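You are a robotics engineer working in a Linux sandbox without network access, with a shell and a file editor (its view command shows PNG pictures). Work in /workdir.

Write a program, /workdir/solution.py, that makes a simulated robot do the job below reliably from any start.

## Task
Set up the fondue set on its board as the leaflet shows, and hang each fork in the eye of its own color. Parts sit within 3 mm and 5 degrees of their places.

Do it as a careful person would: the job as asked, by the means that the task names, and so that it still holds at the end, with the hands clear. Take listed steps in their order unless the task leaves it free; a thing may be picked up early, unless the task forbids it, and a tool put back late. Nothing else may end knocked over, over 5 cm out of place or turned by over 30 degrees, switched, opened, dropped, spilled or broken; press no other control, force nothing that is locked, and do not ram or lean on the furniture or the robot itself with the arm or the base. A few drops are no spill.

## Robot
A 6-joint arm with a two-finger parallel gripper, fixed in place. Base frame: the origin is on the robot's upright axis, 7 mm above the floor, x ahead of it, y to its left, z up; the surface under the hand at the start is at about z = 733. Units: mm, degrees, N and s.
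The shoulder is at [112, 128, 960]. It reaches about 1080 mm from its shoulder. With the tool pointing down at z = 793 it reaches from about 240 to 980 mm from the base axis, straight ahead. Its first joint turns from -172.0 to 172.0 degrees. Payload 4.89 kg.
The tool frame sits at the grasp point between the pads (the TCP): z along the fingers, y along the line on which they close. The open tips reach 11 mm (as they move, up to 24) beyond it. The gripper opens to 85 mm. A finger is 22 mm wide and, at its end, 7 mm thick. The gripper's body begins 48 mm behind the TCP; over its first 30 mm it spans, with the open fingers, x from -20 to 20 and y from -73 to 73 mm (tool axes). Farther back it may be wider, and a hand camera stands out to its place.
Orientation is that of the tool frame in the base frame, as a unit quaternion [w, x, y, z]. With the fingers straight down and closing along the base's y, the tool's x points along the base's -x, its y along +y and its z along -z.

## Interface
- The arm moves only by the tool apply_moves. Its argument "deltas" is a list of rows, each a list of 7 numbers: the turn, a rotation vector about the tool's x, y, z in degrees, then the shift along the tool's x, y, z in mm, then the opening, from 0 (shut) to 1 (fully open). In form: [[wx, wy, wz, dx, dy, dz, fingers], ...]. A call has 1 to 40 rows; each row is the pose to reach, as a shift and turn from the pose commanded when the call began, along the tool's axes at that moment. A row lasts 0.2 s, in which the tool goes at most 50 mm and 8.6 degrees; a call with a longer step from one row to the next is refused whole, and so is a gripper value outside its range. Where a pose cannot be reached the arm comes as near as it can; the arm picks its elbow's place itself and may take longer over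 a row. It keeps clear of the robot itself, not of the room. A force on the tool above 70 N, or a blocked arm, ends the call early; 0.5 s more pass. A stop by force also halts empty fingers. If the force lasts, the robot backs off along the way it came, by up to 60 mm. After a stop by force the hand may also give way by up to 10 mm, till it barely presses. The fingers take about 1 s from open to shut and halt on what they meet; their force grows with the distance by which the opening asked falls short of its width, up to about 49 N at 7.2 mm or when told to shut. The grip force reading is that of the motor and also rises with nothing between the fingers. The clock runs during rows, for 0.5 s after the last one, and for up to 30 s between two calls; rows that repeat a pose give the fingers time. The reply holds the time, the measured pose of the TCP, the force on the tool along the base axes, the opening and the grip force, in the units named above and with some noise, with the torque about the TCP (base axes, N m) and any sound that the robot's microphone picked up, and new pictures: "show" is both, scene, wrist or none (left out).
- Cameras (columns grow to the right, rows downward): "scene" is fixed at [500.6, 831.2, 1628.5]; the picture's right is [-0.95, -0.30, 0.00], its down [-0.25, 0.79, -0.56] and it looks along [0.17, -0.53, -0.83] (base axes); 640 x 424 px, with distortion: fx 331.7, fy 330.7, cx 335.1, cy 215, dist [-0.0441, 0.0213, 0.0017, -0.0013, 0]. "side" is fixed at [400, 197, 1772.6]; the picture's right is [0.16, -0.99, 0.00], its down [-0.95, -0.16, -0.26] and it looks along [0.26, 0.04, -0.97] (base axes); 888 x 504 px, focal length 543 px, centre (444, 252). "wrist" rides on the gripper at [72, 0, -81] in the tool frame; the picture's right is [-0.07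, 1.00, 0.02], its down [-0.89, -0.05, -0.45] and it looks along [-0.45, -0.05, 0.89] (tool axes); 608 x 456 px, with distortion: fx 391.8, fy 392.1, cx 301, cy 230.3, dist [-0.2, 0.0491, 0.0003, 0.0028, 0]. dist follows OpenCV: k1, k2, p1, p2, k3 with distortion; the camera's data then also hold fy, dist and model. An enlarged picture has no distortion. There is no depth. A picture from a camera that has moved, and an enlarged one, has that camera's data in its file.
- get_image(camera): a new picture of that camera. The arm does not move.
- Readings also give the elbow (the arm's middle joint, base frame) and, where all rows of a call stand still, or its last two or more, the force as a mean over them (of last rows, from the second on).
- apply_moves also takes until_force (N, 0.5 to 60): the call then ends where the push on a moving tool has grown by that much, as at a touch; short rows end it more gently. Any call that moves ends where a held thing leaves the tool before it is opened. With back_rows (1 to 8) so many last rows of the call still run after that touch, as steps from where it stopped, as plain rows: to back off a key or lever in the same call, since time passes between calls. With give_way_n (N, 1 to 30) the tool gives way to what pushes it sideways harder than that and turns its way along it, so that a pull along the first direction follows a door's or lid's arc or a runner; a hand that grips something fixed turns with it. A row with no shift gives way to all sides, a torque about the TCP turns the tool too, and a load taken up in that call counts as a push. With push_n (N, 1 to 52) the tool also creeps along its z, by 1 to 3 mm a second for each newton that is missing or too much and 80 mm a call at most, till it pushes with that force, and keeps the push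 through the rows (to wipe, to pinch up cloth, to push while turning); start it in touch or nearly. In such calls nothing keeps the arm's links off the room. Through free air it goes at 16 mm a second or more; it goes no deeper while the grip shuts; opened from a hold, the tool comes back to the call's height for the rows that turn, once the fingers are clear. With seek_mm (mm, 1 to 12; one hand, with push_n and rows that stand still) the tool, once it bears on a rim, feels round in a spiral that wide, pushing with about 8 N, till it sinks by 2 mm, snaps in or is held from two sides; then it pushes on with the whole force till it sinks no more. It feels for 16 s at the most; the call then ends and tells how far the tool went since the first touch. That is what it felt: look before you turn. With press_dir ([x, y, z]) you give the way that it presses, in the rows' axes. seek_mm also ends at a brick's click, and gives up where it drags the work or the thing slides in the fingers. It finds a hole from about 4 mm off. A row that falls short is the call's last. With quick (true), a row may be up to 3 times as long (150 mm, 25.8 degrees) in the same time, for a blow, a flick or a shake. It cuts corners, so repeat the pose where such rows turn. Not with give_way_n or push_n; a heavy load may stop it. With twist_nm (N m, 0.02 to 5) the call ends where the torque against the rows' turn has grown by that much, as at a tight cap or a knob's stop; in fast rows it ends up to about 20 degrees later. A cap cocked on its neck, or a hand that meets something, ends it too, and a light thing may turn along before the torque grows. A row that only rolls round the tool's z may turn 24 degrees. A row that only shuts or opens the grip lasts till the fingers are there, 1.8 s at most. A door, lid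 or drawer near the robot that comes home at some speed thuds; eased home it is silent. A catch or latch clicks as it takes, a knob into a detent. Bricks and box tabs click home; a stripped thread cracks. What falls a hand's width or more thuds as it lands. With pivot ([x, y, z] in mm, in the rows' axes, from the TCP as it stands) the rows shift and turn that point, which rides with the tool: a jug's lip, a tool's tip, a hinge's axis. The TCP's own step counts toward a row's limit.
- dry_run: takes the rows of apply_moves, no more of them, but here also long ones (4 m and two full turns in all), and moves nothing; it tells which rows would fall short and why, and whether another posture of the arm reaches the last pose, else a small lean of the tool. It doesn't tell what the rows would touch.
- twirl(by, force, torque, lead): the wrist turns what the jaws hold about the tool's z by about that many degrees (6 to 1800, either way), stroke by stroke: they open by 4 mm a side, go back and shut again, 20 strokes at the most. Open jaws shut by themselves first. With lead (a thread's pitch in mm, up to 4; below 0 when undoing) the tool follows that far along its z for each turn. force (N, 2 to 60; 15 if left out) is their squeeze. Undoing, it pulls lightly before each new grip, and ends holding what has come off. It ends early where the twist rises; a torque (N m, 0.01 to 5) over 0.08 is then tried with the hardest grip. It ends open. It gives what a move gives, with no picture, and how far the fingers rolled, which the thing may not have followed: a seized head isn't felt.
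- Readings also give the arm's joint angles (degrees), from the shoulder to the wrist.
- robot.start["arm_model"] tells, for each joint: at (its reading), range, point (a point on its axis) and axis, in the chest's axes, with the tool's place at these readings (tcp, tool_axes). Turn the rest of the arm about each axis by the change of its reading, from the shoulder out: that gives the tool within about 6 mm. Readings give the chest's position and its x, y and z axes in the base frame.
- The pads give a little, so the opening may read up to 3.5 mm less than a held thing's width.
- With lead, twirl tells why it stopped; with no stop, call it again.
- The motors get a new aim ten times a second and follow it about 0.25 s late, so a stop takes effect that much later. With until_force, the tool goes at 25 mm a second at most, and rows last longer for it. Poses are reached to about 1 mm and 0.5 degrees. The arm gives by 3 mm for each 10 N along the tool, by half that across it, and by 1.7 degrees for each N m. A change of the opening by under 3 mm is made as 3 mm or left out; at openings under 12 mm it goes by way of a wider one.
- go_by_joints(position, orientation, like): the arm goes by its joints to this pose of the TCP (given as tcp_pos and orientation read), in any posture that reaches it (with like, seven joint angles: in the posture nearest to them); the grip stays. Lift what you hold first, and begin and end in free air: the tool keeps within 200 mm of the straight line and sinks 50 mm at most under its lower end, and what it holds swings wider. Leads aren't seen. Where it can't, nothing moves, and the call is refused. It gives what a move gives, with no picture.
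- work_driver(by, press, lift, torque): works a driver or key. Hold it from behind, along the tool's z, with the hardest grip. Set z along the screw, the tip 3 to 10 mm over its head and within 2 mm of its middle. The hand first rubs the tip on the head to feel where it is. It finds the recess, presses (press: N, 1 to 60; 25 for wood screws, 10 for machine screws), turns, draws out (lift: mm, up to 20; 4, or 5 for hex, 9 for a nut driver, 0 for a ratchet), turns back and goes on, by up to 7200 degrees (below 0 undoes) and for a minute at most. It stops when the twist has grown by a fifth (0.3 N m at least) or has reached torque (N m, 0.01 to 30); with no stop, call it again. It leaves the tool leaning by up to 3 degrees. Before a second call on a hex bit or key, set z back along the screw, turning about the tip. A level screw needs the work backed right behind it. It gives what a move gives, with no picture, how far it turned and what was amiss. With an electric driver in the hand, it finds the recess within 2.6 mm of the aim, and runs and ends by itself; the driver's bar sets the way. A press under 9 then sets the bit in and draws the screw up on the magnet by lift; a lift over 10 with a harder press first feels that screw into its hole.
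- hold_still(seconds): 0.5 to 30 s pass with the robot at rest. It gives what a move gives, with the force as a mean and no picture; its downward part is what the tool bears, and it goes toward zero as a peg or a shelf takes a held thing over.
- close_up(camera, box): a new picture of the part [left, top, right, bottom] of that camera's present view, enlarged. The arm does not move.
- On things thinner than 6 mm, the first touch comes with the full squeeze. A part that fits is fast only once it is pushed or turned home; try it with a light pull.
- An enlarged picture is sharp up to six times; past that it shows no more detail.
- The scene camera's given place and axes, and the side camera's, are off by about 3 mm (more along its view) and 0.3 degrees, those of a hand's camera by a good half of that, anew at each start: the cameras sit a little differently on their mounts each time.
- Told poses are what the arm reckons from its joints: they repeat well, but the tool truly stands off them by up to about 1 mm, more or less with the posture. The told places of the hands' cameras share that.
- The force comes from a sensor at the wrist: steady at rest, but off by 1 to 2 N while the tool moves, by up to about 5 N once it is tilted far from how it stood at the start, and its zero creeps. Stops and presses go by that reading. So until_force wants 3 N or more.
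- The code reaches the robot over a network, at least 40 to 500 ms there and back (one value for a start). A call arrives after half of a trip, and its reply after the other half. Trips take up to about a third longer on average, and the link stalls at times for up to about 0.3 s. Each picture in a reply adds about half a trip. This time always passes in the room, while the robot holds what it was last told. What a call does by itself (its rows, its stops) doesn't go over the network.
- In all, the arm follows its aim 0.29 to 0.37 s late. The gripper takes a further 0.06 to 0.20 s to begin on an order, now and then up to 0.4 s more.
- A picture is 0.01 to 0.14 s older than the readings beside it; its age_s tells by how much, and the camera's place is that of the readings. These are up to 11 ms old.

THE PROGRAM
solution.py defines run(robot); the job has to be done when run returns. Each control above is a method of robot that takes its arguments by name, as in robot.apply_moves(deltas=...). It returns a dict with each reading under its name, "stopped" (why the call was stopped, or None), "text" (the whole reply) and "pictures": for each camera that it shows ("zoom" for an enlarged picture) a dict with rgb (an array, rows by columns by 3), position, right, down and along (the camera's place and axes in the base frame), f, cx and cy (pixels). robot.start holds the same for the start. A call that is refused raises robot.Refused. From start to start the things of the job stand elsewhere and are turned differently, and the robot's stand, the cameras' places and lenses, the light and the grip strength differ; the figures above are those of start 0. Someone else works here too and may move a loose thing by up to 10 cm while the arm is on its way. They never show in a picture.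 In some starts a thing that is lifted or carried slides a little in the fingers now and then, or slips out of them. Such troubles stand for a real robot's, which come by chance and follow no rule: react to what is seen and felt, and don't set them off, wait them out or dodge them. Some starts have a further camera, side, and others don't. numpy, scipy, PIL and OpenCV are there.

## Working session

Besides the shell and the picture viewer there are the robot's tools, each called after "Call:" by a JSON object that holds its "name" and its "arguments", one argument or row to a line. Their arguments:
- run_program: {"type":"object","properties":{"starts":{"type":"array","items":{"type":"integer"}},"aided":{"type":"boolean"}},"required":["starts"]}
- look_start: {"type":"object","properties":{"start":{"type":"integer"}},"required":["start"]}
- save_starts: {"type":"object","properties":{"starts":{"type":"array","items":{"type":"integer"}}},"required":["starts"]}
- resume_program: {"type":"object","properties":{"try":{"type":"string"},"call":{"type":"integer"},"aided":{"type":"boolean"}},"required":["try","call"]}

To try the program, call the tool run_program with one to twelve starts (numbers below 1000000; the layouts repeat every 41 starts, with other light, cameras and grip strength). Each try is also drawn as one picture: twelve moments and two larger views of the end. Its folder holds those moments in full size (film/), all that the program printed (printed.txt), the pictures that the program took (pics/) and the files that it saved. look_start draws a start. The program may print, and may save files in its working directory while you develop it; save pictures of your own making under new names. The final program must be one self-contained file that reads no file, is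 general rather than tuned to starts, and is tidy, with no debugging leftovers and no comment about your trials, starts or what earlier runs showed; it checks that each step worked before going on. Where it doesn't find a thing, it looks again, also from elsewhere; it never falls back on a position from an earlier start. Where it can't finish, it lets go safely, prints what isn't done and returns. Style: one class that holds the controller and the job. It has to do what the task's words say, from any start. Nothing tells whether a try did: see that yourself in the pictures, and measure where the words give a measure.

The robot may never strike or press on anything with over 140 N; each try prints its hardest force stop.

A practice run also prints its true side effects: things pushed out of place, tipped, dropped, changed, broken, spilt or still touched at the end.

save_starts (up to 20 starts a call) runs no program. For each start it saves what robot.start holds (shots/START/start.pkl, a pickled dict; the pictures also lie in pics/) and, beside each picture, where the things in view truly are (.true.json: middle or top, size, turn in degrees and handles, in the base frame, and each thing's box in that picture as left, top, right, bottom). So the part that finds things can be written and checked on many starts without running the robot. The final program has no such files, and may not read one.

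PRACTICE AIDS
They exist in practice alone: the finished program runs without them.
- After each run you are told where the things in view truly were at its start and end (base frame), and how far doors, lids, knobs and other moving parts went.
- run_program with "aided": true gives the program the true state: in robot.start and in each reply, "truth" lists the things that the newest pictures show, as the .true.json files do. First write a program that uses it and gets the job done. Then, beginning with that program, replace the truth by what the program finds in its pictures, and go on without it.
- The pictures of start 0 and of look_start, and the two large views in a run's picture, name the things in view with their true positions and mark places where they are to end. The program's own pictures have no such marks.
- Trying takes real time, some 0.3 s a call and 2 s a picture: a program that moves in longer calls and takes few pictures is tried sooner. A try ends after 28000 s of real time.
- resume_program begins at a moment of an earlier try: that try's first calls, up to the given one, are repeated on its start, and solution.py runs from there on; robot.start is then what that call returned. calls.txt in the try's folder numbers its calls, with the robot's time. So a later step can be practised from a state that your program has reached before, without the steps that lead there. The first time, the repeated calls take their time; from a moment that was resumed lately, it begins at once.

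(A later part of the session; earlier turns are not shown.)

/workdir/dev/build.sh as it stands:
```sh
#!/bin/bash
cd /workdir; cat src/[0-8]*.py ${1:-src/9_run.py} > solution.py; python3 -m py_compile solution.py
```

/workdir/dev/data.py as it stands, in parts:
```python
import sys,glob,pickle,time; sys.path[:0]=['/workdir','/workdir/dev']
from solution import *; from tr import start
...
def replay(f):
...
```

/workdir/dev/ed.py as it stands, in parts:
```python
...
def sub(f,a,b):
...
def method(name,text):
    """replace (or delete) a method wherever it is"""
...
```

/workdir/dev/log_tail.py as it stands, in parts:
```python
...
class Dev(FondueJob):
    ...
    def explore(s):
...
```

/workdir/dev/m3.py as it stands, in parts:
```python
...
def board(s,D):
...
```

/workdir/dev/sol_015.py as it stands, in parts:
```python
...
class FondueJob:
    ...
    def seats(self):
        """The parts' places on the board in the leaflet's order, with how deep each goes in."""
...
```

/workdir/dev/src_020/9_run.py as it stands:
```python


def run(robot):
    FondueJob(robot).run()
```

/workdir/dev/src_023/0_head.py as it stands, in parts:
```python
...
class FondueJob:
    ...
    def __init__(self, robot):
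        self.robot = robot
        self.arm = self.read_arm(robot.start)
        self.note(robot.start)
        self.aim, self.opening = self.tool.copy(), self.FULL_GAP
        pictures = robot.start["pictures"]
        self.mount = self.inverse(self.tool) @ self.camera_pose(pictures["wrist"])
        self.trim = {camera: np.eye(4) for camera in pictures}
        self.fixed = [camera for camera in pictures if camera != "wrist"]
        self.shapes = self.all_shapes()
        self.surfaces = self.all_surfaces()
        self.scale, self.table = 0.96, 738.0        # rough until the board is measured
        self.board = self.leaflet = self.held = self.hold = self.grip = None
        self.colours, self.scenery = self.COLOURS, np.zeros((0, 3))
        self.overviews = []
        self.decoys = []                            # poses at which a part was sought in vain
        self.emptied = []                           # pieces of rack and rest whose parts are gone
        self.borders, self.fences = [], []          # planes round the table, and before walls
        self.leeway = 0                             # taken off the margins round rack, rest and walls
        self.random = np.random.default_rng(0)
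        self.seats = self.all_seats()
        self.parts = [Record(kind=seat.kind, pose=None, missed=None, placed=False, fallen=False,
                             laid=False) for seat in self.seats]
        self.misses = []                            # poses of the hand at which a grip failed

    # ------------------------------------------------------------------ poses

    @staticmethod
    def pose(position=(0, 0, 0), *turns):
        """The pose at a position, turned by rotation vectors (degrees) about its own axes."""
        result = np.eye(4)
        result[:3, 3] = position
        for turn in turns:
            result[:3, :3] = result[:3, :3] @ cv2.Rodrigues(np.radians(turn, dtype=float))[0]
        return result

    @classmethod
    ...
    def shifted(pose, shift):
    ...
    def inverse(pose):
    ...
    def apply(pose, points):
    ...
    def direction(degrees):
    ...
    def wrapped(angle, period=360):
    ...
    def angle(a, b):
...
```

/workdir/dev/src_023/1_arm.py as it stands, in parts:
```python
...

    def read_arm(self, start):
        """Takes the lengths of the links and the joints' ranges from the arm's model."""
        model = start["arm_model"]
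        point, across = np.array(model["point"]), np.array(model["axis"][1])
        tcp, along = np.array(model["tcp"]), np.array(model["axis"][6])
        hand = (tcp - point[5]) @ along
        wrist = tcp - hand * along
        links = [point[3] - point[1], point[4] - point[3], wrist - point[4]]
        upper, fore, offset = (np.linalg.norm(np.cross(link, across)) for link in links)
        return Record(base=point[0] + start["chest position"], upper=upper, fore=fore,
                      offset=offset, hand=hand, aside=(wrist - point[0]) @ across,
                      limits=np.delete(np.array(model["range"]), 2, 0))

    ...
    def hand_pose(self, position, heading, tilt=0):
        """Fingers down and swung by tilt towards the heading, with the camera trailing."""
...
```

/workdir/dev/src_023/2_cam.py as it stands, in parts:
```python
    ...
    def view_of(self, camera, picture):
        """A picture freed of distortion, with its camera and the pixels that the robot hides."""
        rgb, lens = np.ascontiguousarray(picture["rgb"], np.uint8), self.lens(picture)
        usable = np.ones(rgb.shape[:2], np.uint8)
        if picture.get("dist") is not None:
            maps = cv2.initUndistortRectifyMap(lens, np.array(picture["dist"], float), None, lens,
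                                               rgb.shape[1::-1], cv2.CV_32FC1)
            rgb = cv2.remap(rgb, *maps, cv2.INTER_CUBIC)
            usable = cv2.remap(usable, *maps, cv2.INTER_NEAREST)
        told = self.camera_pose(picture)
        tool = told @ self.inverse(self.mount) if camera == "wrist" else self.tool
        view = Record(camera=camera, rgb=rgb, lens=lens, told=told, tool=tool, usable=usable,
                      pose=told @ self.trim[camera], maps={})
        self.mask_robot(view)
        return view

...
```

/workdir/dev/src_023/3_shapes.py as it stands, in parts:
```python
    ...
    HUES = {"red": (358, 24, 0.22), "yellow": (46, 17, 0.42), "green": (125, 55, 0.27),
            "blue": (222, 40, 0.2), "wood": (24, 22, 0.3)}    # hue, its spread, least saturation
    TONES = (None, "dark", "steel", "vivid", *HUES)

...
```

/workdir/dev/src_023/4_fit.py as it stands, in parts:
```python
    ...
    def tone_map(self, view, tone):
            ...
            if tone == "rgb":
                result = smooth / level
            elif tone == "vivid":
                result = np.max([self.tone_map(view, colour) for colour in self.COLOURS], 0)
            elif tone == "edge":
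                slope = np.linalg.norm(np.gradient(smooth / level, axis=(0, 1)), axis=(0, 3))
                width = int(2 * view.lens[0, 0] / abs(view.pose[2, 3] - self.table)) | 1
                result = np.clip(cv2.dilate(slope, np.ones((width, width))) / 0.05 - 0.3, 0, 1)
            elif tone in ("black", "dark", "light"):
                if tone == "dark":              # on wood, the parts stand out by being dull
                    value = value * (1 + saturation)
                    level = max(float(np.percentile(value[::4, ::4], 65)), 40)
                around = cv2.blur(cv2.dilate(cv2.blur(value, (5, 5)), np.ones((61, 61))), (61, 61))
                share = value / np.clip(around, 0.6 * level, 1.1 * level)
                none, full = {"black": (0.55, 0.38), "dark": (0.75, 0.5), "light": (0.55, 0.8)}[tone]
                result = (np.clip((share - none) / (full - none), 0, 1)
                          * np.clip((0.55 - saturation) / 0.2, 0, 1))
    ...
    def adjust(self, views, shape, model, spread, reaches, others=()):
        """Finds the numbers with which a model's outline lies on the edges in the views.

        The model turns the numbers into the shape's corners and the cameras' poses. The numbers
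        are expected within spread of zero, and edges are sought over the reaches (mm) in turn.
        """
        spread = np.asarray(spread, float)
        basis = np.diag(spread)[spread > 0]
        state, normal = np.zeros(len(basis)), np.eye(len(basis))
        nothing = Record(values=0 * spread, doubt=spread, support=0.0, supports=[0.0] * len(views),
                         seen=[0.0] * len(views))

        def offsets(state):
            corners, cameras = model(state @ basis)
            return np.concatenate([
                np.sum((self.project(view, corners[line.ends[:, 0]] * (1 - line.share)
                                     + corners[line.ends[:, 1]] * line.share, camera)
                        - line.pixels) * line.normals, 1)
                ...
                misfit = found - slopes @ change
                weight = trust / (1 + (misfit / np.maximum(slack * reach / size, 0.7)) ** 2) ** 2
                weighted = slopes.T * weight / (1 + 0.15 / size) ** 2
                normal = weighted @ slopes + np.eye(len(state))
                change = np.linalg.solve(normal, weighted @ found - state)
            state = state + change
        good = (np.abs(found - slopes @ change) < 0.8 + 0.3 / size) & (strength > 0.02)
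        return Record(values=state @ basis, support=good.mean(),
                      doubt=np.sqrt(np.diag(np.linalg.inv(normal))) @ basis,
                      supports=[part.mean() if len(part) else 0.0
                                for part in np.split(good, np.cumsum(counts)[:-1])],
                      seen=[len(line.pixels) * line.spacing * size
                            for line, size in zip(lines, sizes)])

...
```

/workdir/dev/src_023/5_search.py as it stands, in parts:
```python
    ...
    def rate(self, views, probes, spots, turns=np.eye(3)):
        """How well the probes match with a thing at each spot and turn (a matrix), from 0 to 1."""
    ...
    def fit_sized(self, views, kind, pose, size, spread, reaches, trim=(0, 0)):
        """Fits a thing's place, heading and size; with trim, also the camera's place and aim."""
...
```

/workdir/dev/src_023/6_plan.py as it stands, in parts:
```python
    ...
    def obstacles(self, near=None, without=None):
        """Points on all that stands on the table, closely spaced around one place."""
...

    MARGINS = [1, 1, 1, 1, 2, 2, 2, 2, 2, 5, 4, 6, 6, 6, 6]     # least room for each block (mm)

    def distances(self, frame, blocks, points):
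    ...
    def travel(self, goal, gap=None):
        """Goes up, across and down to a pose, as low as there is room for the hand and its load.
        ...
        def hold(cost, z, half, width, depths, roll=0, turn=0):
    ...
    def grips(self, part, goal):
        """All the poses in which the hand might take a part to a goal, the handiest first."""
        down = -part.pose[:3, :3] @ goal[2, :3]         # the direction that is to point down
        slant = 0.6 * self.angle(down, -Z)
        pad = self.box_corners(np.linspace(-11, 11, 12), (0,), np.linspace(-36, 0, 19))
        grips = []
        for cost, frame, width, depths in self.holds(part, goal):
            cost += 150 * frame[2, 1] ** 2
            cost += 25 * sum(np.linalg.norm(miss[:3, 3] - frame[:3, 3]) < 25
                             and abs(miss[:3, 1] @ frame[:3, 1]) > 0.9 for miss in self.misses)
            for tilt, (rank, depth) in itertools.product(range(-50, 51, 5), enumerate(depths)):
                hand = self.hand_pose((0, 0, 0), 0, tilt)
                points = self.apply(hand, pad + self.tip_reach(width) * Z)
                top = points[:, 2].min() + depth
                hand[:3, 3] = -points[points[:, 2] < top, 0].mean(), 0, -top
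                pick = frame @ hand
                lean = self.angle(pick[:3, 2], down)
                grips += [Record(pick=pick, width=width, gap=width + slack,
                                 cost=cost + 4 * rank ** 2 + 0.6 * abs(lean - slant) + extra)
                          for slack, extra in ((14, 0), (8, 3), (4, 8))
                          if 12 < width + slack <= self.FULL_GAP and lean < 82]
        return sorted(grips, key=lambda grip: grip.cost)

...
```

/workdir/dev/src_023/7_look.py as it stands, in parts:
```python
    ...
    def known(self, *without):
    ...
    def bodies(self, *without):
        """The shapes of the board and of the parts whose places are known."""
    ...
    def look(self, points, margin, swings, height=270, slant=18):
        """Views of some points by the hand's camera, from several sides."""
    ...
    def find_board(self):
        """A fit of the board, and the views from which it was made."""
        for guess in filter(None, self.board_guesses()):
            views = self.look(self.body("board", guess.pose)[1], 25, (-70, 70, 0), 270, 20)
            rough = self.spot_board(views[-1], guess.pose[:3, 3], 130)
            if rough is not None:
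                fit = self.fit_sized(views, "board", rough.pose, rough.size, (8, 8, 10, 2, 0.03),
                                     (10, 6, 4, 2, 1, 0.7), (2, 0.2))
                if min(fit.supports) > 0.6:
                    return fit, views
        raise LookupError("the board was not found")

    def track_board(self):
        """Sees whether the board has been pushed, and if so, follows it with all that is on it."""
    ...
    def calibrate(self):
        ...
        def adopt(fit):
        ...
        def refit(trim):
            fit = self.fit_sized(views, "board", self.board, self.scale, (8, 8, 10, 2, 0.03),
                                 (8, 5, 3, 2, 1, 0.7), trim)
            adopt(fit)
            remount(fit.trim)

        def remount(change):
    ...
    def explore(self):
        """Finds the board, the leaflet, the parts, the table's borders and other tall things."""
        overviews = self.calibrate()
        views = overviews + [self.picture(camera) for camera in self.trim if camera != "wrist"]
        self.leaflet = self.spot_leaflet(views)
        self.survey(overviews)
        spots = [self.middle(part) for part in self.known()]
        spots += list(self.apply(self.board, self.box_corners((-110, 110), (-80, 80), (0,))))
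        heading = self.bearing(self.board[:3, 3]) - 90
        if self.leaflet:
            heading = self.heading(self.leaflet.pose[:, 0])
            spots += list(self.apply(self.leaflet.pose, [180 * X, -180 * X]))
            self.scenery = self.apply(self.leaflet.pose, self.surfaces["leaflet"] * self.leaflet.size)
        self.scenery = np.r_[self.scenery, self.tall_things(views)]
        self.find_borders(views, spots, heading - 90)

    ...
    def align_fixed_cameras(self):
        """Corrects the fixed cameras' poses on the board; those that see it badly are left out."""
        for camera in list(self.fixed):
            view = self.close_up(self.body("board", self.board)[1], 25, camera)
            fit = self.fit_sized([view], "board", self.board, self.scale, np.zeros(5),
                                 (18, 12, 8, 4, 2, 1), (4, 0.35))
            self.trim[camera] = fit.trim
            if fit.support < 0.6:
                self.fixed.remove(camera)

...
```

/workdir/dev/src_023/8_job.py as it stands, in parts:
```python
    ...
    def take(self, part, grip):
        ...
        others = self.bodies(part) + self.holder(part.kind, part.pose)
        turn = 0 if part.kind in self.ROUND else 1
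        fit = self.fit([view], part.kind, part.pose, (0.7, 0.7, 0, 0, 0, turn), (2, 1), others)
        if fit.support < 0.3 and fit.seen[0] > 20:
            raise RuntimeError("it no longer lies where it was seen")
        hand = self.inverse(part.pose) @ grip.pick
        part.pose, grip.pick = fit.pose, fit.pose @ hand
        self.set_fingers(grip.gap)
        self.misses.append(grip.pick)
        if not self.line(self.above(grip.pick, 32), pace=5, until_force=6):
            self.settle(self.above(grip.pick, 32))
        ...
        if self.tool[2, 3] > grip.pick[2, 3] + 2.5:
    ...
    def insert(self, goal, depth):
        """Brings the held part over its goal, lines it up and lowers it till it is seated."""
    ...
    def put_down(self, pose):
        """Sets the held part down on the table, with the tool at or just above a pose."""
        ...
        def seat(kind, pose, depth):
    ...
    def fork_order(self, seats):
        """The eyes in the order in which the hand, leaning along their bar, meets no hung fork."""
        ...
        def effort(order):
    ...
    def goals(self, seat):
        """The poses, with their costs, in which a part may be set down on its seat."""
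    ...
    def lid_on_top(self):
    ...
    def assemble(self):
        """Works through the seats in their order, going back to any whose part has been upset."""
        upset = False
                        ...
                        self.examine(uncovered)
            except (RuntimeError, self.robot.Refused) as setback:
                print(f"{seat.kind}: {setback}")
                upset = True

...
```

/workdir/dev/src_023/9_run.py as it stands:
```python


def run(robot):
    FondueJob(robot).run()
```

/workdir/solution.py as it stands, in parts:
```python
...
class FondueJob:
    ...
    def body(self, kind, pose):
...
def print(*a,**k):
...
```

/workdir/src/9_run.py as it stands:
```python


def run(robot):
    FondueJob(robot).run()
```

Call:
{"name": "run_program", "arguments": {
  "starts": [12,25,26,14,21,27,29,30,33],
  "aided": true
}}

```text
start 12: the program ran to its end; ended at 903 s after 407 calls; force stops 0; side effects: none; picture: runs/023_start12/film.png
truly, at the start (base frame, mm): fondue board middle [886.0, 223.0, 790.0], turned -17.0 degrees; burner cup middle [783.0, 371.0, 748.0], turned -84.0 degrees; burner cover middle [710.0, 227.0, 743.0], turned -63.0 degrees; stand leg middle [855.0, -154.0, 777.0], turned 100.0 degrees; stand leg middle [893.0, -148.0, 777.0], turned 100.0 degrees; stand leg middle [930.0, -141.0, 777.0], turned 100.0 degrees; stand ring middle [941.0, 33.0, 742.0], turned -90.0 degrees; fondue pot middle [741.0, 521.0, 765.0], turned -6.0 degrees; pot lid middle [966.0, 458.0, 753.0], turned -104.0 degrees; green fondue fork middle [744.0, -96.0, 754.0], turned -86.0 degrees; red fondue fork middle [738.0, -21.0, 754.0], turned -85.0 degrees; blue fondue fork middle [741.0, -51.0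, 754.0], turned -86.0 degrees; yellow fondue fork middle [735.0, 40.0, 754.0], turned -83.0 degrees; fork rest middle [719.0, -29.0, 744.0], turned -86.0 degrees
truly, at the end (base frame, mm): fondue board middle [886.0, 223.0, 790.0], turned -16.0 degrees; burner cup middle [850.0, 233.0, 763.0], turned -84.0 degrees; burner cover middle [849.0, 233.0, 778.0], turned -63.0 degrees; stand leg middle [864.0, 281.0, 788.0], turned 73.0 degrees; stand leg middle [801.0, 221.0, 788.0], turned 13.0 degrees; stand leg middle [884.0, 197.0, 788.0], turned 133.0 degrees; stand ring middle [850.0, 233.0, 826.0], turned -75.0 degrees; fondue pot middle [819.0, 232.0, 857.0], turned 4.0 degrees; pot lid middle [850.0, 233.0, 898.0], turned -134.0 degrees; green fondue fork middle [980.0, 213.0, 829.0], turned 163.0 degrees; red fondue fork middle [961.0, 147.0, 829.0], turned 164.0 degrees; blue fondue fork middle [990.0, 246.0, 829.0], turned 164.0 degrees; yellow fondue fork middle [971.0, 179.0, 829.0], turned 163.0 degrees
The fondue set is set up.

start 25: the program ran to its end; ended at 1181 s after 473 calls; force stops 0; side effects: none; picture: runs/023_start25/film.png
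truly, at the start (base frame, mm): fondue board middle [870.0, 254.0, 803.0], turned -92.0 degrees; burner cup middle [683.0, 263.0, 760.0], turned 2.0 degrees; burner cover middle [692.0, 154.0, 755.0], turned 113.0 degrees; stand leg middle [899.0, -79.0, 790.0], turned 89.0 degrees; stand leg middle [938.0, -80.0, 790.0], turned -90.0 degrees; stand leg middle [977.0, -81.0, 790.0], turned 89.0 degrees; stand ring middle [807.0, -210.0, 754.0], turned -105.0 degrees; fondue pot middle [671.0, 574.0, 777.0], turned -179.0 degrees; pot lid middle [917.0, 512.0, 765.0], turned -55.0 degrees; green fondue fork middle [795.0, 26.0, 766.0], turned -100.0 degrees; red fondue fork middle [790.0, -12.0, 766.0], turned -98.0 degrees; blue fondue fork middle [777.0, -72.0, 766.0], turned -103.0 degrees; yellow fondue fork middle [803.0, 71.0, 766.0], turned -100.0 degrees; fork rest middle [772.0, 6.0, 755.0], turned -100.0 degrees
truly, at the end (base frame, mm): fondue board middle [870.0, 254.0, 803.0], turned -92.0 degrees; burner cup middle [871.0, 293.0, 775.0], turned 7.0 degrees; burner cover middle [871.0, 293.0, 791.0], turned 113.0 degrees; stand leg middle [921.0, 291.0, 801.0], turned 179.0 degrees; stand leg middle [846.0, 337.0, 801.0], turned -62.0 degrees; stand leg middle [844.0, 250.0, 801.0], turned 59.0 degrees; stand ring middle [871.0, 293.0, 840.0], turned -90.0 degrees; fondue pot middle [861.0, 323.0, 871.0], turned -72.0 degrees; pot lid middle [871.0, 293.0, 912.0], turned -68.0 degrees; green fondue fork middle [884.0, 159.0, 842.0], turned 88.0 degrees; red fondue fork middle [815.0, 160.0, 842.0], turned 89.0 degrees; blue fondue fork middle [919.0, 157.0, 842.0], turned 89.0 degrees; yellow fondue fork middle [849.0, 159.0, 842.0], turned 89.0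 degrees
The fondue set is set up.

start 26: the program ran to its end; ended at 988 s after 466 calls; force stops 0; side effects: none; picture: runs/023_start26/film.png
truly, at the start (base frame, mm): fondue board middle [827.0, 209.0, 788.0], turned 14.0 degrees; burner cup middle [640.0, 322.0, 746.0], turned 84.0 degrees; burner cover middle [930.0, 371.0, 742.0], turned 105.0 degrees; stand leg middle [852.0, -72.0, 776.0], turned 67.0 degrees; stand leg middle [886.0, -87.0, 776.0], turned 67.0 degrees; stand leg middle [921.0, -102.0, 776.0], turned 67.0 degrees; stand ring middle [850.0, 56.0, 741.0], turned 85.0 degrees; fondue pot middle [894.0, 500.0, 763.0], turned -6.0 degrees; pot lid middle [715.0, 537.0, 752.0], turned 29.0 degrees; green fondue fork middle [707.0, -44.0, 753.0], turned -87.0 degrees; red fondue fork middle [705.0, 3.0, 753.0], turned -103.0 degrees; blue fondue fork middle [703.0, 51.0, 753.0], turned -94.0 degrees; yellow fondue fork middle [711.0, -83.0, 753.0], turned -96.0 degrees; fork rest middle [688.0, -21.0, 742.0], turned -87.0 degrees
truly, at the end (base frame, mm): fondue board middle [827.0, 209.0, 788.0], turned 14.0 degrees; burner cup middle [791.0, 200.0, 762.0], turned 54.0 degrees; burner cover middle [791.0, 200.0, 776.0], turned 90.0 degrees; stand leg middle [756.0, 166.0, 786.0], turned 44.0 degrees; stand leg middle [838.0, 187.0, 786.0], turned 164.0 degrees; stand leg middle [778.0, 247.0, 786.0], turned 104.0 degrees; stand ring middle [791.0, 201.0, 824.0], turned 100.0 degrees; fondue pot middle [766.0, 183.0, 854.0], turned 35.0 degrees; pot lid middle [791.0, 199.0, 894.0], turned 13.0 degrees; green fondue fork middle [912.0, 248.0, 826.0], turned -166.0 degrees; red fondue fork middle [928.0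, 182.0, 826.0], turned -166.0 degrees; blue fondue fork middle [903.0, 281.0, 826.0], turned 15.0 degrees; yellow fondue fork middle [920.0, 215.0, 826.0], turned -166.0 degrees
The fondue set is set up.

start 14: the program ran to its end; ended at 837 s after 383 calls; force stops 0; side effects: none; picture: runs/023_start14/film.png
truly, at the start (base frame, mm): fondue board middle [791.0, 178.0, 807.0], turned -70.0 degrees; burner cup middle [596.0, 180.0, 763.0], turned 131.0 degrees; burner cover middle [631.0, 376.0, 758.0], turned -72.0 degrees; stand leg middle [890.0, -169.0, 794.0], turned 81.0 degrees; stand leg middle [929.0, -175.0, 794.0], turned 81.0 degrees; stand leg middle [968.0, -181.0, 794.0], turned 81.0 degrees; stand ring middle [883.0, -44.0, 757.0], turned -97.0 degrees; fondue pot middle [714.0, 515.0, 781.0], turned -103.0 degrees; pot lid middle [894.0, 431.0, 769.0], turned -114.0 degrees; green fondue fork middle [677.0, 10.0, 769.0], turned -102.0 degrees; red fondue fork middle [668.0, -30.0, 769.0], turned -102.0 degrees; blue fondue fork middle [659.0, -71.0, 769.0], turned -102.0 degrees; yellow fondue fork middle [650.0, -111.0, 769.0], turned -102.0 degrees; fork rest middle [646.0, -47.0, 758.0], turned -102.0 degrees
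truly, at the end (base frame, mm): fondue board middle [791.0, 178.0, 807.0], turned -70.0 degrees; burner cup middle [778.0, 216.0, 779.0], turned 147.0 degrees; burner cover middle [778.0, 216.0, 795.0], turned -87.0 degrees; stand leg middle [827.0, 233.0, 805.0], turned 20.0 degrees; stand leg middle [738.0, 249.0, 805.0], turned 140.0 degrees; stand leg middle [769.0, 165.0, 805.0], turned 80.0 degrees; stand ring middle [778.0, 216.0, 845.0], turned -97.0 degrees; fondue pot middle [758.0, 241.0, 877.0], turned -51.0 degrees; pot lid middle [778.0, 215.0, 919.0], turned -114.0 degrees; green fondue fork middle [841.0, 92.0, 848.0], turned 110.0 degrees; red fondue fork middle [774.0, 68.0, 848.0], turned 110.0 degrees; blue fondue fork middle [875.0, 105.0, 848.0], turned 109.0 degrees; yellow fondue fork middle [808.0, 80.0, 848.0], turned 110.0 degrees; fork rest middle [646.0, -47.0, 758.0], turned -102.0 degrees
The fondue set is set up.

start 21: the program ran to its end; ended at 1100 s after 429 calls; force stops 0; side effects: none; picture: runs/023_start21/film.png
truly, at the start (base frame, mm): fondue board middle [785.0, 179.0, 796.0], turned -102.0 degrees; burner cup middle [595.0, 140.0, 753.0], turned 109.0 degrees; burner cover middle [627.0, 308.0, 748.0], turned -170.0 degrees; stand leg middle [782.0, -207.0, 783.0], turned 96.0 degrees; stand leg middle [821.0, -203.0, 783.0], turned 96.0 degrees; stand leg middle [860.0, -199.0, 783.0], turned 96.0 degrees; stand ring middle [804.0, -87.0, 747.0], turned -76.0 degrees; fondue pot middle [630.0, 511.0, 770.0], turned 67.0 degrees; pot lid middle [824.0, 434.0, 758.0], turned -78.0 degrees; green fondue fork middle [651.0, -161.0, 758.0], turned -91.0 degrees; red fondue fork middle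 [653.0, -75.0, 758.0], turned -86.0 degrees; blue fondue fork middle [652.0, -118.0, 758.0], turned -91.0 degrees; yellow fondue fork middle [654.0, -33.0, 758.0], turned -91.0 degrees; fork rest middle [632.0, -96.0, 748.0], turned -91.0 degrees; leg rack middle [821.0, -203.0, 750.0], turned 6.0 degrees
truly, at the end (base frame, mm): fondue board middle [785.0, 179.0, 796.0], turned -102.0 degrees; burner cup middle [793.0, 217.0, 768.0], turned 93.0 degrees; burner cover middle [793.0, 217.0, 784.0], turned -170.0 degrees; stand leg middle [843.0, 207.0, 794.0], turned 168.0 degrees; stand leg middle [777.0, 265.0, 794.0], turned 108.0 degrees; stand leg middle [759.0, 180.0, 794.0], turned 48.0 degrees; stand ring middle [794.0, 218.0, 833.0], turned -46.0 degrees; fondue pot middle [789.0, 248.0, 865.0], turned -82.0 degrees; pot lid middle [794.0, 217.0, 906.0], turned -100.0 degrees; green fondue fork middle [782.0, 82.0, 836.0], turned 78.0 degrees; red fondue fork middle [713.0, 96.0, 836.0], turned 78.0 degrees; blue fondue fork middle [817.0, 75.0, 836.0], turned 78.0 degrees; yellow fondue fork middle [748.0, 90.0, 836.0], turned 78.0 degrees; fork rest middle [632.0, -96.0, 748.0], turned -91.0 degrees
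lid: it has slipped out of the fingers
The fondue set is set up.

start 27: the program ran to its end; ended at 1034 s after 421 calls; force stops 0; side effects: none; picture: runs/023_start27/film.png
truly, at the start (base frame, mm): fondue board middle [844.0, 319.0, 803.0], turned -111.0 degrees; burner cup middle [652.0, 441.0, 761.0], turned 78.0 degrees; burner cover middle [650.0, 305.0, 756.0], turned 176.0 degrees; stand leg middle [889.0, -98.0, 791.0], turned 82.0 degrees; stand leg middle [927.0, -104.0, 791.0], turned 82.0 degrees; stand leg middle [965.0, -109.0, 791.0], turned 82.0 degrees; stand ring middle [935.0, 91.0, 755.0], turned -85.0 degrees; fondue pot middle [940.0, 524.0, 778.0], turned 120.0 degrees; pot lid middle [681.0, 573.0, 766.0], turned 171.0 degrees; green fondue fork middle [709.0, -87.0, 768.0], turned -80.0 degrees; red fondue fork middle [713.0, -54.0, 768.0], turned -83.0 degrees; blue fondue fork middle [710.0, -16.0, 768.0], turned -88.0 degrees; yellow fondue fork middle [710.0, 37.0, 768.0], turned -87.0 degrees; fork rest middle [686.0, -25.0, 757.0], turned -87.0 degrees
truly, at the end (base frame, mm): fondue board middle [844.0, 319.0, 803.0], turned -111.0 degrees; burner cup middle [859.0, 354.0, 776.0], turned 168.0 degrees; stand leg middle [905.0, 337.0, 801.0], turned 159.0 degrees; stand leg middle [850.0, 404.0, 801.0], turned 99.0 degrees; stand leg middle [819.0, 323.0, 801.0], turned 39.0 degrees; stand ring middle [858.0, 355.0, 840.0], turned -54.0 degrees; fondue pot middle [859.0, 385.0, 871.0], turned -92.0 degrees; pot lid middle [858.0, 354.0, 912.0], turned 156.0 degrees; green fondue fork middle [827.0, 225.0, 843.0], turned 69.0 degrees; red fondue fork middle [762.0, 249.0, 843.0], turned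 69.0 degrees; blue fondue fork middle [859.0, 212.0, 843.0], turned 69.0 degrees; yellow fondue fork middle [795.0, 237.0, 843.0], turned 69.0 degrees
The fondue set is set up.

start 29: the program ran to its end; ended at 1028 s after 410 calls; force stops 0; side effects: none; picture: runs/023_start29/film.png
truly, at the start (base frame, mm): fondue board middle [719.0, 218.0, 786.0], turned -108.0 degrees; burner cup middle [534.0, 58.0, 744.0], turned -164.0 degrees; burner cover middle [552.0, 269.0, 739.0], turned -51.0 degrees; stand leg middle [748.0, -156.0, 774.0], turned 78.0 degrees; stand leg middle [787.0, -153.0, 774.0], turned 78.0 degrees; stand leg middle [825.0, -161.0, 774.0], turned 78.0 degrees; stand ring middle [751.0, 5.0, 738.0], turned -97.0 degrees; fondue pot middle [826.0, 486.0, 761.0], turned 98.0 degrees; pot lid middle [580.0, 504.0, 749.0], turned 115.0 degrees; green fondue fork middle [591.0, -61.0, 752.0], turned -97.0 degrees; red fondue fork middle [592.0, -96.0, 752.0], turned -90.0 degrees; blue fondue fork middle [587.0, -16.0, 752.0], turned -85.0 degrees; yellow fondue fork middle [599.0, -151.0, 752.0], turned -85.0 degrees; fork rest middle [573.0, -85.0, 740.0], turned -85.0 degrees; leg rack middle [787.0, -153.0, 741.0], turned -12.0 degrees
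truly, at the end (base frame, mm): fondue board middle [719.0, 218.0, 786.0], turned -108.0 degrees; burner cup middle [731.0, 255.0, 759.0], turned -179.0 degrees; burner cover middle [731.0, 255.0, 774.0], turned -51.0 degrees; stand leg middle [779.0, 239.0, 784.0], turned 162.0 degrees; stand leg middle [721.0, 304.0, 784.0], turned 102.0 degrees; stand leg middle [694.0, 221.0, 784.0], turned 42.0 degrees; stand ring middle [731.0, 255.0, 823.0], turned -83.0 degrees; fondue pot middle [730.0, 287.0, 855.0], turned -89.0 degrees; pot lid middle [731.0, 255.0, 896.0], turned 115.0 degrees; green fondue fork middle [705.0, 122.0, 826.0], turned 72.0 degrees; red fondue fork middle [639.0, 144.0, 826.0], turned 71.0 degrees; blue fondue fork middle [738.0, 111.0, 826.0], turned 72.0 degrees; yellow fondue fork middle [672.0, 133.0, 826.0], turned 71.0 degrees; fork rest middle [573.0, -85.0, 740.0], turned -85.0 degrees
leg: it has slipped out of the fingers
The fondue set is set up.

start 30: the program ran to its end; ended at 961 s after 418 calls; force stops 0; side effects: none; picture: runs/023_start30/film.png
truly, at the start (base frame, mm): fondue board middle [786.0, 316.0, 799.0], turned 82.0 degrees; burner cup middle [584.0, 202.0, 757.0], turned -79.0 degrees; burner cover middle [604.0, 373.0, 752.0], turned -4.0 degrees; stand leg middle [783.0, -34.0, 787.0], turned 65.0 degrees; stand leg middle [818.0, -50.0, 787.0], turned 65.0 degrees; stand leg middle [853.0, -67.0, 787.0], turned 65.0 degrees; stand ring middle [854.0, 60.0, 751.0], turned -28.0 degrees; fondue pot middle [813.0, 583.0, 774.0], turned 153.0 degrees; pot lid middle [637.0, 584.0, 762.0], turned 133.0 degrees; green fondue fork middle [674.0, 79.0, 765.0], turned -106.0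 degrees; red fondue fork middle [675.0, 46.0, 765.0], turned -97.0 degrees; blue fondue fork middle [665.0, -43.0, 765.0], turned -110.0 degrees; yellow fondue fork middle [675.0, 5.0, 765.0], turned -101.0 degrees
truly, at the end (base frame, mm): fondue board middle [786.0, 316.0, 799.0], turned 82.0 degrees; burner cup middle [780.0, 278.0, 772.0], turned -33.0 degrees; burner cover middle [781.0, 278.0, 788.0], turned -4.0 degrees; stand leg middle [730.0, 286.0, 797.0], turned 172.0 degrees; stand leg middle [799.0, 232.0, 797.0], turned 112.0 degrees; stand leg middle [811.0, 317.0, 797.0], turned 52.0 degrees; stand ring middle [780.0, 278.0, 836.0], turned 1.0 degrees; fondue pot middle [788.0, 248.0, 867.0], turned 101.0 degrees; pot lid middle [781.0, 279.0, 908.0], turned 133.0 degrees; green fondue fork middle [782.0, 412.0, 839.0], turned 82.0 degrees; red fondue fork middle [850.0, 402.0, 839.0], turned 82.0 degrees; blue fondue fork middle [748.0, 416.0, 839.0], turned 82.0 degrees; yellow fondue fork middle [816.0, 407.0, 839.0], turned 83.0 degrees
pot: it no longer lies where it was seen
The fondue set is set up.

start 33: the program ran to its end; ended at 982 s after 424 calls; force stops 0; side effects: none; picture: runs/023_start33/film.png
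truly, at the start (base frame, mm): fondue board middle [782.0, 364.0, 791.0], turned -160.0 degrees; burner cup middle [609.0, 352.0, 749.0], turned -24.0 degrees; burner cover middle [733.0, 155.0, 744.0], turned 27.0 degrees; stand leg middle [789.0, -4.0, 779.0], turned 124.0 degrees; stand leg middle [820.0, 18.0, 779.0], turned 124.0 degrees; stand leg middle [852.0, 39.0, 779.0], turned -59.0 degrees; stand ring middle [693.0, -147.0, 744.0], turned 1.0 degrees; fondue pot middle [607.0, 640.0, 766.0], turned -96.0 degrees; pot lid middle [845.0, 564.0, 755.0], turned 174.0 degrees; green fondue fork middle [613.0, 90.0, 757.0], turned -86.0 degrees; red fondue fork middle [604.0, -52.0, 757.0], turned -81.0 degrees; blue fondue fork middle [593.0, 47.0, 757.0], turned -105.0 degrees; yellow fondue fork middle [612.0, -7.0, 757.0], turned -94.0 degrees; fork rest middle [600.0, 23.0, 746.0], turned -86.0 degrees; leg rack middle [820.0, 18.0, 746.0], turned 34.0 degrees
truly, at the end (base frame, mm): fondue board middle [782.0, 364.0, 791.0], turned -160.0 degrees; burner cup middle [818.0, 377.0, 765.0], turned 65.0 degrees; burner cover middle [818.0, 377.0, 780.0], turned 34.0 degrees; stand leg middle [835.0, 330.0, 789.0], turned 110.0 degrees; stand leg middle [849.0, 415.0, 789.0], turned 50.0 degrees; stand leg middle [769.0, 386.0, 789.0], turned -10.0 degrees; stand ring middle [818.0, 377.0, 827.0], turned 31.0 degrees; fondue pot middle [841.0, 396.0, 858.0], turned -141.0 degrees; pot lid middle [818.0, 378.0, 899.0], turned 174.0 degrees; green fondue fork middle [700.0, 317.0, 830.0], turned 20.0 degrees; red fondue fork middle [677.0, 382.0, 830.0], turned 20.0 degrees; blue fondue fork middle [712.0, 285.0, 830.0], turned -160.0 degrees; yellow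 fondue fork middle [688.0, 349.0, 830.0], turned 20.0 degrees; fork rest middle [600.0, 23.0, 746.0], turned -86.0 degrees
cover: it no longer lies where it was seen
The fondue set is set up.
```

```bash
cd /workdir && dev/build.sh && awk 'length>100{print FILENAME": "FNR": "length": "$0}' src/*.py; ls runs/023_start33 | grep -v -E "jpg|pkl"; python3 -m pyflakes solution.py 2>&1 | head; python3 - <<'E'
import ast,re,collections
t=open('/workdir/solution.py').read(); tree=ast.parse(t)
loads=collections.Counter(n.attr for n in ast.walk(tree) if isinstance(n,ast.Attribute) and isinstance(n.ctx,ast.Load))
defs=[n.name for n in tree.body[-2].body if isinstance(n,ast.FunctionDef)]
print('unused methods',[d for d in defs if not loads[d]], 'dups',[d for d,c in collections.Counter(defs).items() if c>1], len(defs))
st={n.attr for n in ast.walk(tree) if isinstance(n,ast.Attribute) and isinstance(n.ctx,ast.Store)}|{k.arg for n in ast.walk(tree) if isinstance(n,ast.Call) and getattr(n.func,'id','')=='Record' for k in n.keywords}|{x.id for n in tree.body[-2].body if isinstance(n,ast.Assign) for x in n.targets}
print('unused attrs',[a for a in st if a and not loads[a]])
for f in ast.walk(tree):
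    if isinstance(f,ast.FunctionDef):
        L={n.id for n in ast.walk(f) if isinstance(n,ast.Name) and isinstance(n.ctx,ast.Load)}
        S={n.id for n in ast.walk(f) if isinstance(n,ast.Name) and isinstance(n.ctx,ast.Store)}|{a.arg for a in f.args.args}
        if S-L-{'_'}: print(f.name,S-L-{'_'})
        if f.end_lineno-f.lineno>40: print('long',f.name,f.end_lineno-f.lineno)
E
```

```text
src/0_head.py: 47: 102:         self.leeway = 0                             # taken off the margins round rack, rest and walls
src/3_shapes.py: 96: 101:         cover = [(0, 0), (21.8, 0), (23.3, 3), (23.3, 7), (27, 7), (27, 15.5), (25.5, 17), (7.5, 17)]
src/4_fit.py: 23: 101:                 none, full = {"black": (0.55, 0.38), "dark": (0.75, 0.5), "light": (0.55, 0.8)}[tone]
src/5_search.py: 58: 102:         """The place of the first probe of a thing that lies as in rest, and all probes from there."""
src/5_search.py: 69: 110:             places = spots[live, None] + points @ (turns.T if turns.ndim == 2 else turns[live].swapaxes(1, 2))
src/5_search.py: 83: 101:         return np.concatenate([some[self.rate(views, [(tone, True, np.zeros((1, 3)))], some) > least]
src/5_search.py: 122: 101:         """The likeliest poses, with their scores, of a part that may lie at any height and slant."""
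src/5_search.py: 126: 104:         spots = self.random.uniform((-radius, -radius, 0), (radius, radius, 200), (20 * radius ** 2, 3))
src/6_plan.py: 37: 101:         return self.apply(part.pose if pose is None else pose, self.surfaces[part.kind] * self.scale)
src/6_plan.py: 87: 101:         return (distance - radius for distance, radius in zip(room, [0] * 10 + [41, 62, 70, 70, 50]))
src/6_plan.py: 174: 104:             return cost + abs(roll) / 2, frame, self.direction(abs(roll)) @ (width, 2 * half, 0), depths
src/7_look.py: 111: 102:         for x, y, heading, tilt in ((-190, -230, -12, -12), (-100, -200, -70, 0), (50, -230, -12, -5),
src/7_look.py: 140: 102:             self.scenery = self.apply(self.leaflet.pose, self.surfaces["leaflet"] * self.leaflet.size)
src/7_look.py: 192: 101:         spots, seen, hits = spots[cKDTree(self.obstacles()[:, :2]).query(spots[:, :2])[0] > 45], 0, 0
src/7_look.py: 273: 102:             return [self.pose(shift * Z, roll * Z) for shift in (0, 15) for roll in range(0, 180, 30)]
src/8_job.py: 218: 104:             efforts = [cost + self.effort(goal @ hand, gaps, points, rise) for cost, goal in goals[:10]]
src/8_job.py: 261: 102:         return any(part.kind == "lid" and part.pose[2, 3] > self.table + 110 for part in self.known())
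calls.txt
film
film.png
log.txt
pics
printed.txt
solution.py
python3.13: No module named pyflakes
unused methods ['__init__'] dups [] 149
unused attrs ['doubt', 'told']
read_arm {'self'}
long adjust 51
long probes 52
```

```bash
cd /workdir && export OMP_NUM_THREADS=1 OPENBLAS_NUM_THREADS=1 && cat dev/ed.py && python3 - <<'E'
import sys; sys.path.insert(0,'dev')
from ed import *
sub('0','''        self.overviews = []
        self.decoys = []                            # poses at which a part was sought in vain
        self.emptied = []                           # pieces of rack and rest whose parts are gone
        self.borders, self.fences = [], []          # planes round the table, and before walls
        self.leeway = 0                             # taken off the margins round rack, rest and walls
''','''        self.overviews = []                         # the latest views of the whole work area
        self.decoys = []                            # poses at which a part was sought in vain
        self.bad_picks = []                         # poses of the hand at which a grip failed
        self.emptied = []                           # pieces of rack and rest whose parts are gone
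        self.borders, self.fences = [], []          # planes round the table, and before walls
        self.leeway = 0                             # taken off the margins of rack, rest and walls
''')
sub('0','''        self.misses = []                            # poses of the hand at which a grip failed
''','')
sub('1','''    def read_arm(self, start):''','''    @staticmethod
    def read_arm(start):''')
sub('2','''lens=lens, told=told, tool=tool''','''lens=lens, tool=tool''')
sub('3','''(27, 15.5), (25.5, 17), (7.5, 17)]''','''(27, 15.5), (25.5, 17),
                 (7.5, 17)]''')
sub('3','''    TONES = (None,''','''    SHADES = {"black": (0.55, 0.38), "dark": (0.75, 0.5),
              "light": (0.55, 0.8)}                         # brightness of no and of full match
    TONES = (None,''')
sub('3','''"wood": (24, 22, 0.3)}    # hue''','''"wood": (24, 22, 0.3)}  # hue''')
sub('4','''            elif tone in ("black", "dark", "light"):''','''            elif tone in self.SHADES:''')
sub('4','''{"black": (0.55, 0.38), "dark": (0.75, 0.5), "light": (0.55, 0.8)}[tone]''','''self.SHADES[tone]''')
sub('4','''        state, normal = np.zeros(len(basis)), np.eye(len(basis))
        nothing = Record(values=0 * spread, doubt=spread, support=0.0,''','''        state = np.zeros(len(basis))
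        nothing = Record(values=0 * spread, support=0.0,''')
sub('4','''                      doubt=np.sqrt(np.diag(np.linalg.inv(normal))) @ basis,
''','')
sub('5','''"""The place of the first probe of a thing that lies as in rest, and all probes from there."""''','''"""Where the first probe is on a thing that lies as in rest, and all probes from there."""''')
sub('5','''            places = spots[live, None] + points @ (turns.T if turns.ndim == 2 else turns[live].swapaxes(1, 2))
''','''            turned = points @ (turns if turns.ndim == 2 else turns[live]).swapaxes(-1, -2)
            places = spots[live, None] + turned
''')
sub('5','''        return np.concatenate([some[self.rate(views, [(tone, True, np.zeros((1, 3)))], some) > least]
''','''        probes = [(tone, True, np.zeros((1, 3)))]
        return np.concatenate([some[self.rate(views, probes, some) > least]
''')
sub('5','''of a part that may lie at any height and slant.''','''of a part at any height and slant.''')
sub('5','''        spots = self.random.uniform((-radius, -radius, 0), (radius, radius, 200), (20 * radius ** 2, 3))
''','''        spots = self.random.uniform((-radius, -radius, 0), (radius, radius, 200),
                                    (20 * radius ** 2, 3))
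''')
sub('6','''        return self.apply(part.pose if pose is None else pose, self.surfaces[part.kind] * self.scale)
''','''        """Points on a part, where it is or at another pose."""
        pose = part.pose if pose is None else pose
        return self.apply(pose, self.surfaces[part.kind] * self.scale)
''')
sub('6','''    MARGINS = [1, 1, 1, 1, 2, 2, 2, 2, 2, 5, 4, 6, 6, 6, 6]     # least room for each block (mm)
''','''    # For the nine blocks of the fingers, the camera, the hand's body and four points on the arm:
    RADII = [0] * 9 + [0, 41, 62, 70, 70, 50]               # how far each is padded
    MARGINS = [1] * 4 + [2] * 5 + [5, 4, 6, 6, 6, 6]        # the least room that each needs
''')
sub('6','''zip(room, [0] * 10 + [41, 62, 70, 70, 50]))''','''zip(room, self.RADII))''')
sub('6','''            return cost + abs(roll) / 2, frame, self.direction(abs(roll)) @ (width, 2 * half, 0), depths
''','''            span = self.direction(abs(roll)) @ (width, 2 * half, 0)
            return cost + abs(roll) / 2, frame, span, depths
''')
sub('6','''            cost += 25 * sum(np.linalg.norm(miss[:3, 3] - frame[:3, 3]) < 25
                             and abs(miss[:3, 1] @ frame[:3, 1]) > 0.9 for miss in self.misses)''','''            cost += 25 * sum(np.linalg.norm(bad[:3, 3] - frame[:3, 3]) < 25
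                             and abs(bad[:3, 1] @ frame[:3, 1]) > 0.9 for bad in self.bad_picks)''')
t=open('src/8_job.py').read().replace('self.misses','self.bad_picks'); open('src/8_job.py','w').write(t)
sub('7','''        for x, y, heading, tilt in ((-190, -230, -12, -12), (-100, -200, -70, 0), (50, -230, -12, -5),
                                    (50, 20, 0, -5), (-190, 20, 0, -12), (-190, 270, 13, -12),
                                    (50, 270, 13, -5), (80, 440, 22, 8), (-60, 440, 22, 5)):
''','''        stations = ((-190, -230, -12, -12), (-100, -200, -70, 0), (50, -230, -12, -5),
                    (50, 20, 0, -5), (-190, 20, 0, -12), (-190, 270, 13, -12),
                    (50, 270, 13, -5), (80, 440, 22, 8), (-60, 440, 22, 5))
        for x, y, heading, tilt in stations:
''')
sub('7','''            heading = self.heading(self.leaflet.pose[:, 0])
            spots += list(self.apply(self.leaflet.pose, [180 * X, -180 * X]))
            self.scenery = self.apply(self.leaflet.pose, self.surfaces["leaflet"] * self.leaflet.size)
''','''            pose, size = self.leaflet.pose, self.leaflet.size
            heading = self.heading(pose[:, 0])
            spots += list(self.apply(pose, [180 * X, -180 * X]))
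            self.scenery = self.apply(pose, self.surfaces["leaflet"] * size)
''')
sub('7','''        spots, seen, hits = spots[cKDTree(self.obstacles()[:, :2]).query(spots[:, :2])[0] > 45], 0, 0
''','''        spots = spots[cKDTree(self.obstacles()[:, :2]).query(spots[:, :2])[0] > 45]
        seen = hits = 0
''')
sub('7','''            return [self.pose(shift * Z, roll * Z) for shift in (0, 15) for roll in range(0, 180, 30)]''','''            return [self.pose(shift * Z, roll * Z)
                    for shift in (0, 15) for roll in range(0, 180, 30)]''')
sub('7','''            self.trim[camera] = fit.trim
''','''            self.trim[camera] = self.trim[camera] @ fit.trim
''')
sub('8','''            efforts = [cost + self.effort(goal @ hand, gaps, points, rise) for cost, goal in goals[:10]]''','''            efforts = [cost + self.effort(goal @ hand, gaps, points, rise)
                       for cost, goal in goals[:10]]''')
sub('8','''        return any(part.kind == "lid" and part.pose[2, 3] > self.table + 110 for part in self.known())''','''        return any(part.kind == "lid" and part.pose[2, 3] > self.table + 110
                   for part in self.known())''')
method('examine','''    def measure_seated(self, seat, turn, swings, slant):
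        """Measures the part that was set on a seat, with about that turn against the board."""
        part, home, others = seat.part, self.home(seat), self.bodies(seat.part)
        kind = "handle" if part.kind == "pot" and self.lid_on_top() else part.kind
        start = self.pose(home[:3, 3], (self.heading(self.board[:, 0]) + turn) * Z)
        lean, spin = 2.5 if kind.endswith(self.SLIM) else 0.5, 0 if kind in self.ROUND else 6
        views = self.look(self.body(kind, start)[1], 15, swings, 290, slant)
        seated = self.fit(views, kind, start, (0.5, 0.5, 0.3, lean, lean, spin),
                          (5, 3, 1.5, 0.7) if spin else (2, 1, 0.7), others)
        free = self.fit(views, kind, start, (5, 5, 5, 5, 5, spin), (8, 5, 3, 1.5, 0.7), others)
        fit = free if 0.75 * free.support > seated.support else seated
        part.pose, error = fit.pose, self.inverse(home) @ fit.pose
        part.placed = (fit.support > 0.4 and np.linalg.norm(error[:3, 3]) < 2.7
                       and self.angle(error[:3, 2], Z) < 4.5)
        part.fallen = not part.placed
        twist = self.wrapped(self.heading(error[:, 0]), 360 if part.kind == "pot" else 180)
        seat.done = part.placed and (part.kind in (*self.ROUND, "leg") or abs(twist) < 3.5)

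    def examine(self, seat):
        """Checks that a seat's part is in place and turned right, and looks twice if it isn't."""
        turn = self.heading(seat.part.pose[:, 0]) - self.heading(self.board[:, 0])
        self.measure_seated(seat, turn, (-55, 55), 28)
        if not seat.part.placed:
            self.track_board()
        if not seat.done:
            self.measure_seated(seat, turn, (30, -30), 14)
''')
E
dev/build.sh dev/off_tail.py; cat > /tmp/b.py <<'E'
import sys; sys.path.insert(0,'/workdir/dev')
from data import *
o=[]
for f in sorted(glob.glob('/workdir/runs/02[023]*/')):
    try: s,W,d=replay(sorted(glob.glob(f+'*_survey.pkl'))[0]); s,V,d=replay(glob.glob(f+'*_board.pkl')[0])
    except Exception as e: continue
    r=s.fit_sized(W,'board',s.board,s.scale,(8,8,10,2,.03),(8,5,3,2,1,.7),(2,.2))
    q=s.fit_sized(W,'board',s.shifted(s.board,(25,25,0)),s.scale,(.5,.5,.5,.2,.003),(8,5,3,2,1,.7),(2,.2))
    o.append((round(100*r.support),round(100*q.support)))
print(o)
E
python3 /tmp/b.py
```

```text
import re
def sub(f,a,b):
    p='/workdir/'+(f if '/' in f else __import__('glob').glob('src/'+f+'*')[0]); t=open(p).read(); assert t.count(a)==1,(t.count(a),a); open(p,'w').write(t.replace(a,b))
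def method(name,text):
    """replace (or delete) a method wherever it is"""
    import glob
    for p in glob.glob('/workdir/src/*.py'):
        t=open(p).read(); m=re.search(r'(^    @\w+\n)?^    def %s\(.*?(?=^    (def |@|# ---|[A-Z_]+ = )|\Z)'%name,t,re.S|re.M)
        if m: open(p,'w').write(t[:m.start()]+(text.strip('\n')+'\n\n' if text else '')+t[m.end():]); return
    raise KeyError(name)
[(87, 5), (91, 8), (91, 6), (91, 5), (92, 5), (91, 6), (88, 3), (91, 8), (91, 4), (88, 4), (89, 5), (87, 5), (89, 4), (92, 6), (92, 5), (87, 4), (87, 4), (91, 5), (88, 4), (92, 4), (87, 4), (91, 4), (91, 6), (91, 4)]
```

```bash
cd /workdir && python3 - <<'E'
import sys; sys.path.insert(0,'dev')
from ed import *
sub('7','''                                 (8, 5, 3, 2, 1, 0.7), trim)
            adopt(fit)''','''                                 (8, 5, 3, 2, 1, 0.7), trim)
            if fit.support < 0.65:
                raise RuntimeError("the views of the board do not agree")
            adopt(fit)''')
sub('0','''        self.robot = robot
''','''        self.robot = robot
        self.setbacks = (RuntimeError, ValueError, robot.Refused)   # worth another try
''')
sub('8','''            except (RuntimeError, self.robot.Refused) as setback:
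                print(f"{seat.kind}: {setback}")''','''            except self.setbacks as setback:
                print(f"{seat.kind}: {setback}")''')
method('run','''    def prepare(self):
        """Gets to know the scene, and settles the order of the forks."""
        for _ in range(3):
            try:
                self.explore()
                self.seats[-4:] = self.fork_order(self.seats[-4:])
                return
            except self.setbacks as setback:
                print(f"Looking around: {setback}")
        raise LookupError("the board could not be found and measured")

    def draw_back(self):
        """Sets down what the hand may still hold, and takes the arm clear of the work."""
        if self.held:
            self.put_down(self.hold.pick)
        bearing = self.bearing(self.aim[:3, 3])
        spot = self.arm.base + 330 * self.direction(bearing)
        self.travel(self.hand_pose((*spot[:2], self.table + 330), bearing))

    def run(self):
        """Does the job, and whatever comes of it, draws back and tells what is not done."""
        try:
            self.prepare()
            self.assemble()
        except Exception as trouble:
            print(f"Giving up: {trouble}")
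        try:
            self.draw_back()
        except self.setbacks as trouble:
            print(f"Drawing back: {trouble}")
        undone = [seat.kind for seat in self.seats if not seat.done]
        print(f"Not done: {', '.join(undone)}" if undone else "The fondue set is set up.")
''')
sub('7','''raise LookupError("the board was not found")''','''raise RuntimeError("the board was not found")''')
E
grep -n "stand_back" src/*.py; python3 - <<'E'
import sys; sys.path.insert(0,'/workdir/dev')
from ed import *
method('stand_back','')
E
sed -i 's/    if not k: JOB.L(.SETBACK.,\*a)/    if not k: JOB.L("SETBACK",*a, traceback.format_exc() if sys.exc_info()[0] not in (None,RuntimeError,LookupError) else "")/' dev/log_tail.py; tail -8 dev/log_tail.py; tail -c 200 src/8_job.py | cat -A | tail -3; cat -A src/9_run.py; dev/build.sh dev/log_tail.py
```

```text
src/7_look.py:187:    def stand_back(self):
def print(*a,**k):
    builtins.print(*a,**k)
    if not k: JOB.L("SETBACK",*a, traceback.format_exc() if sys.exc_info()[0] not in (None,RuntimeError,LookupError) else "")
def run(robot):
    global JOB
    s=JOB=Dev(Spy(robot))
    try: s.run()
    finally: s.L('end')
        undone = [seat.kind for seat in self.seats if not seat.done]$
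        print(f"Not done: {', '.join(undone)}" if undone else "The fondue set is set up.")$
$
$
$
def run(robot):$
    FondueJob(robot).run()$
```

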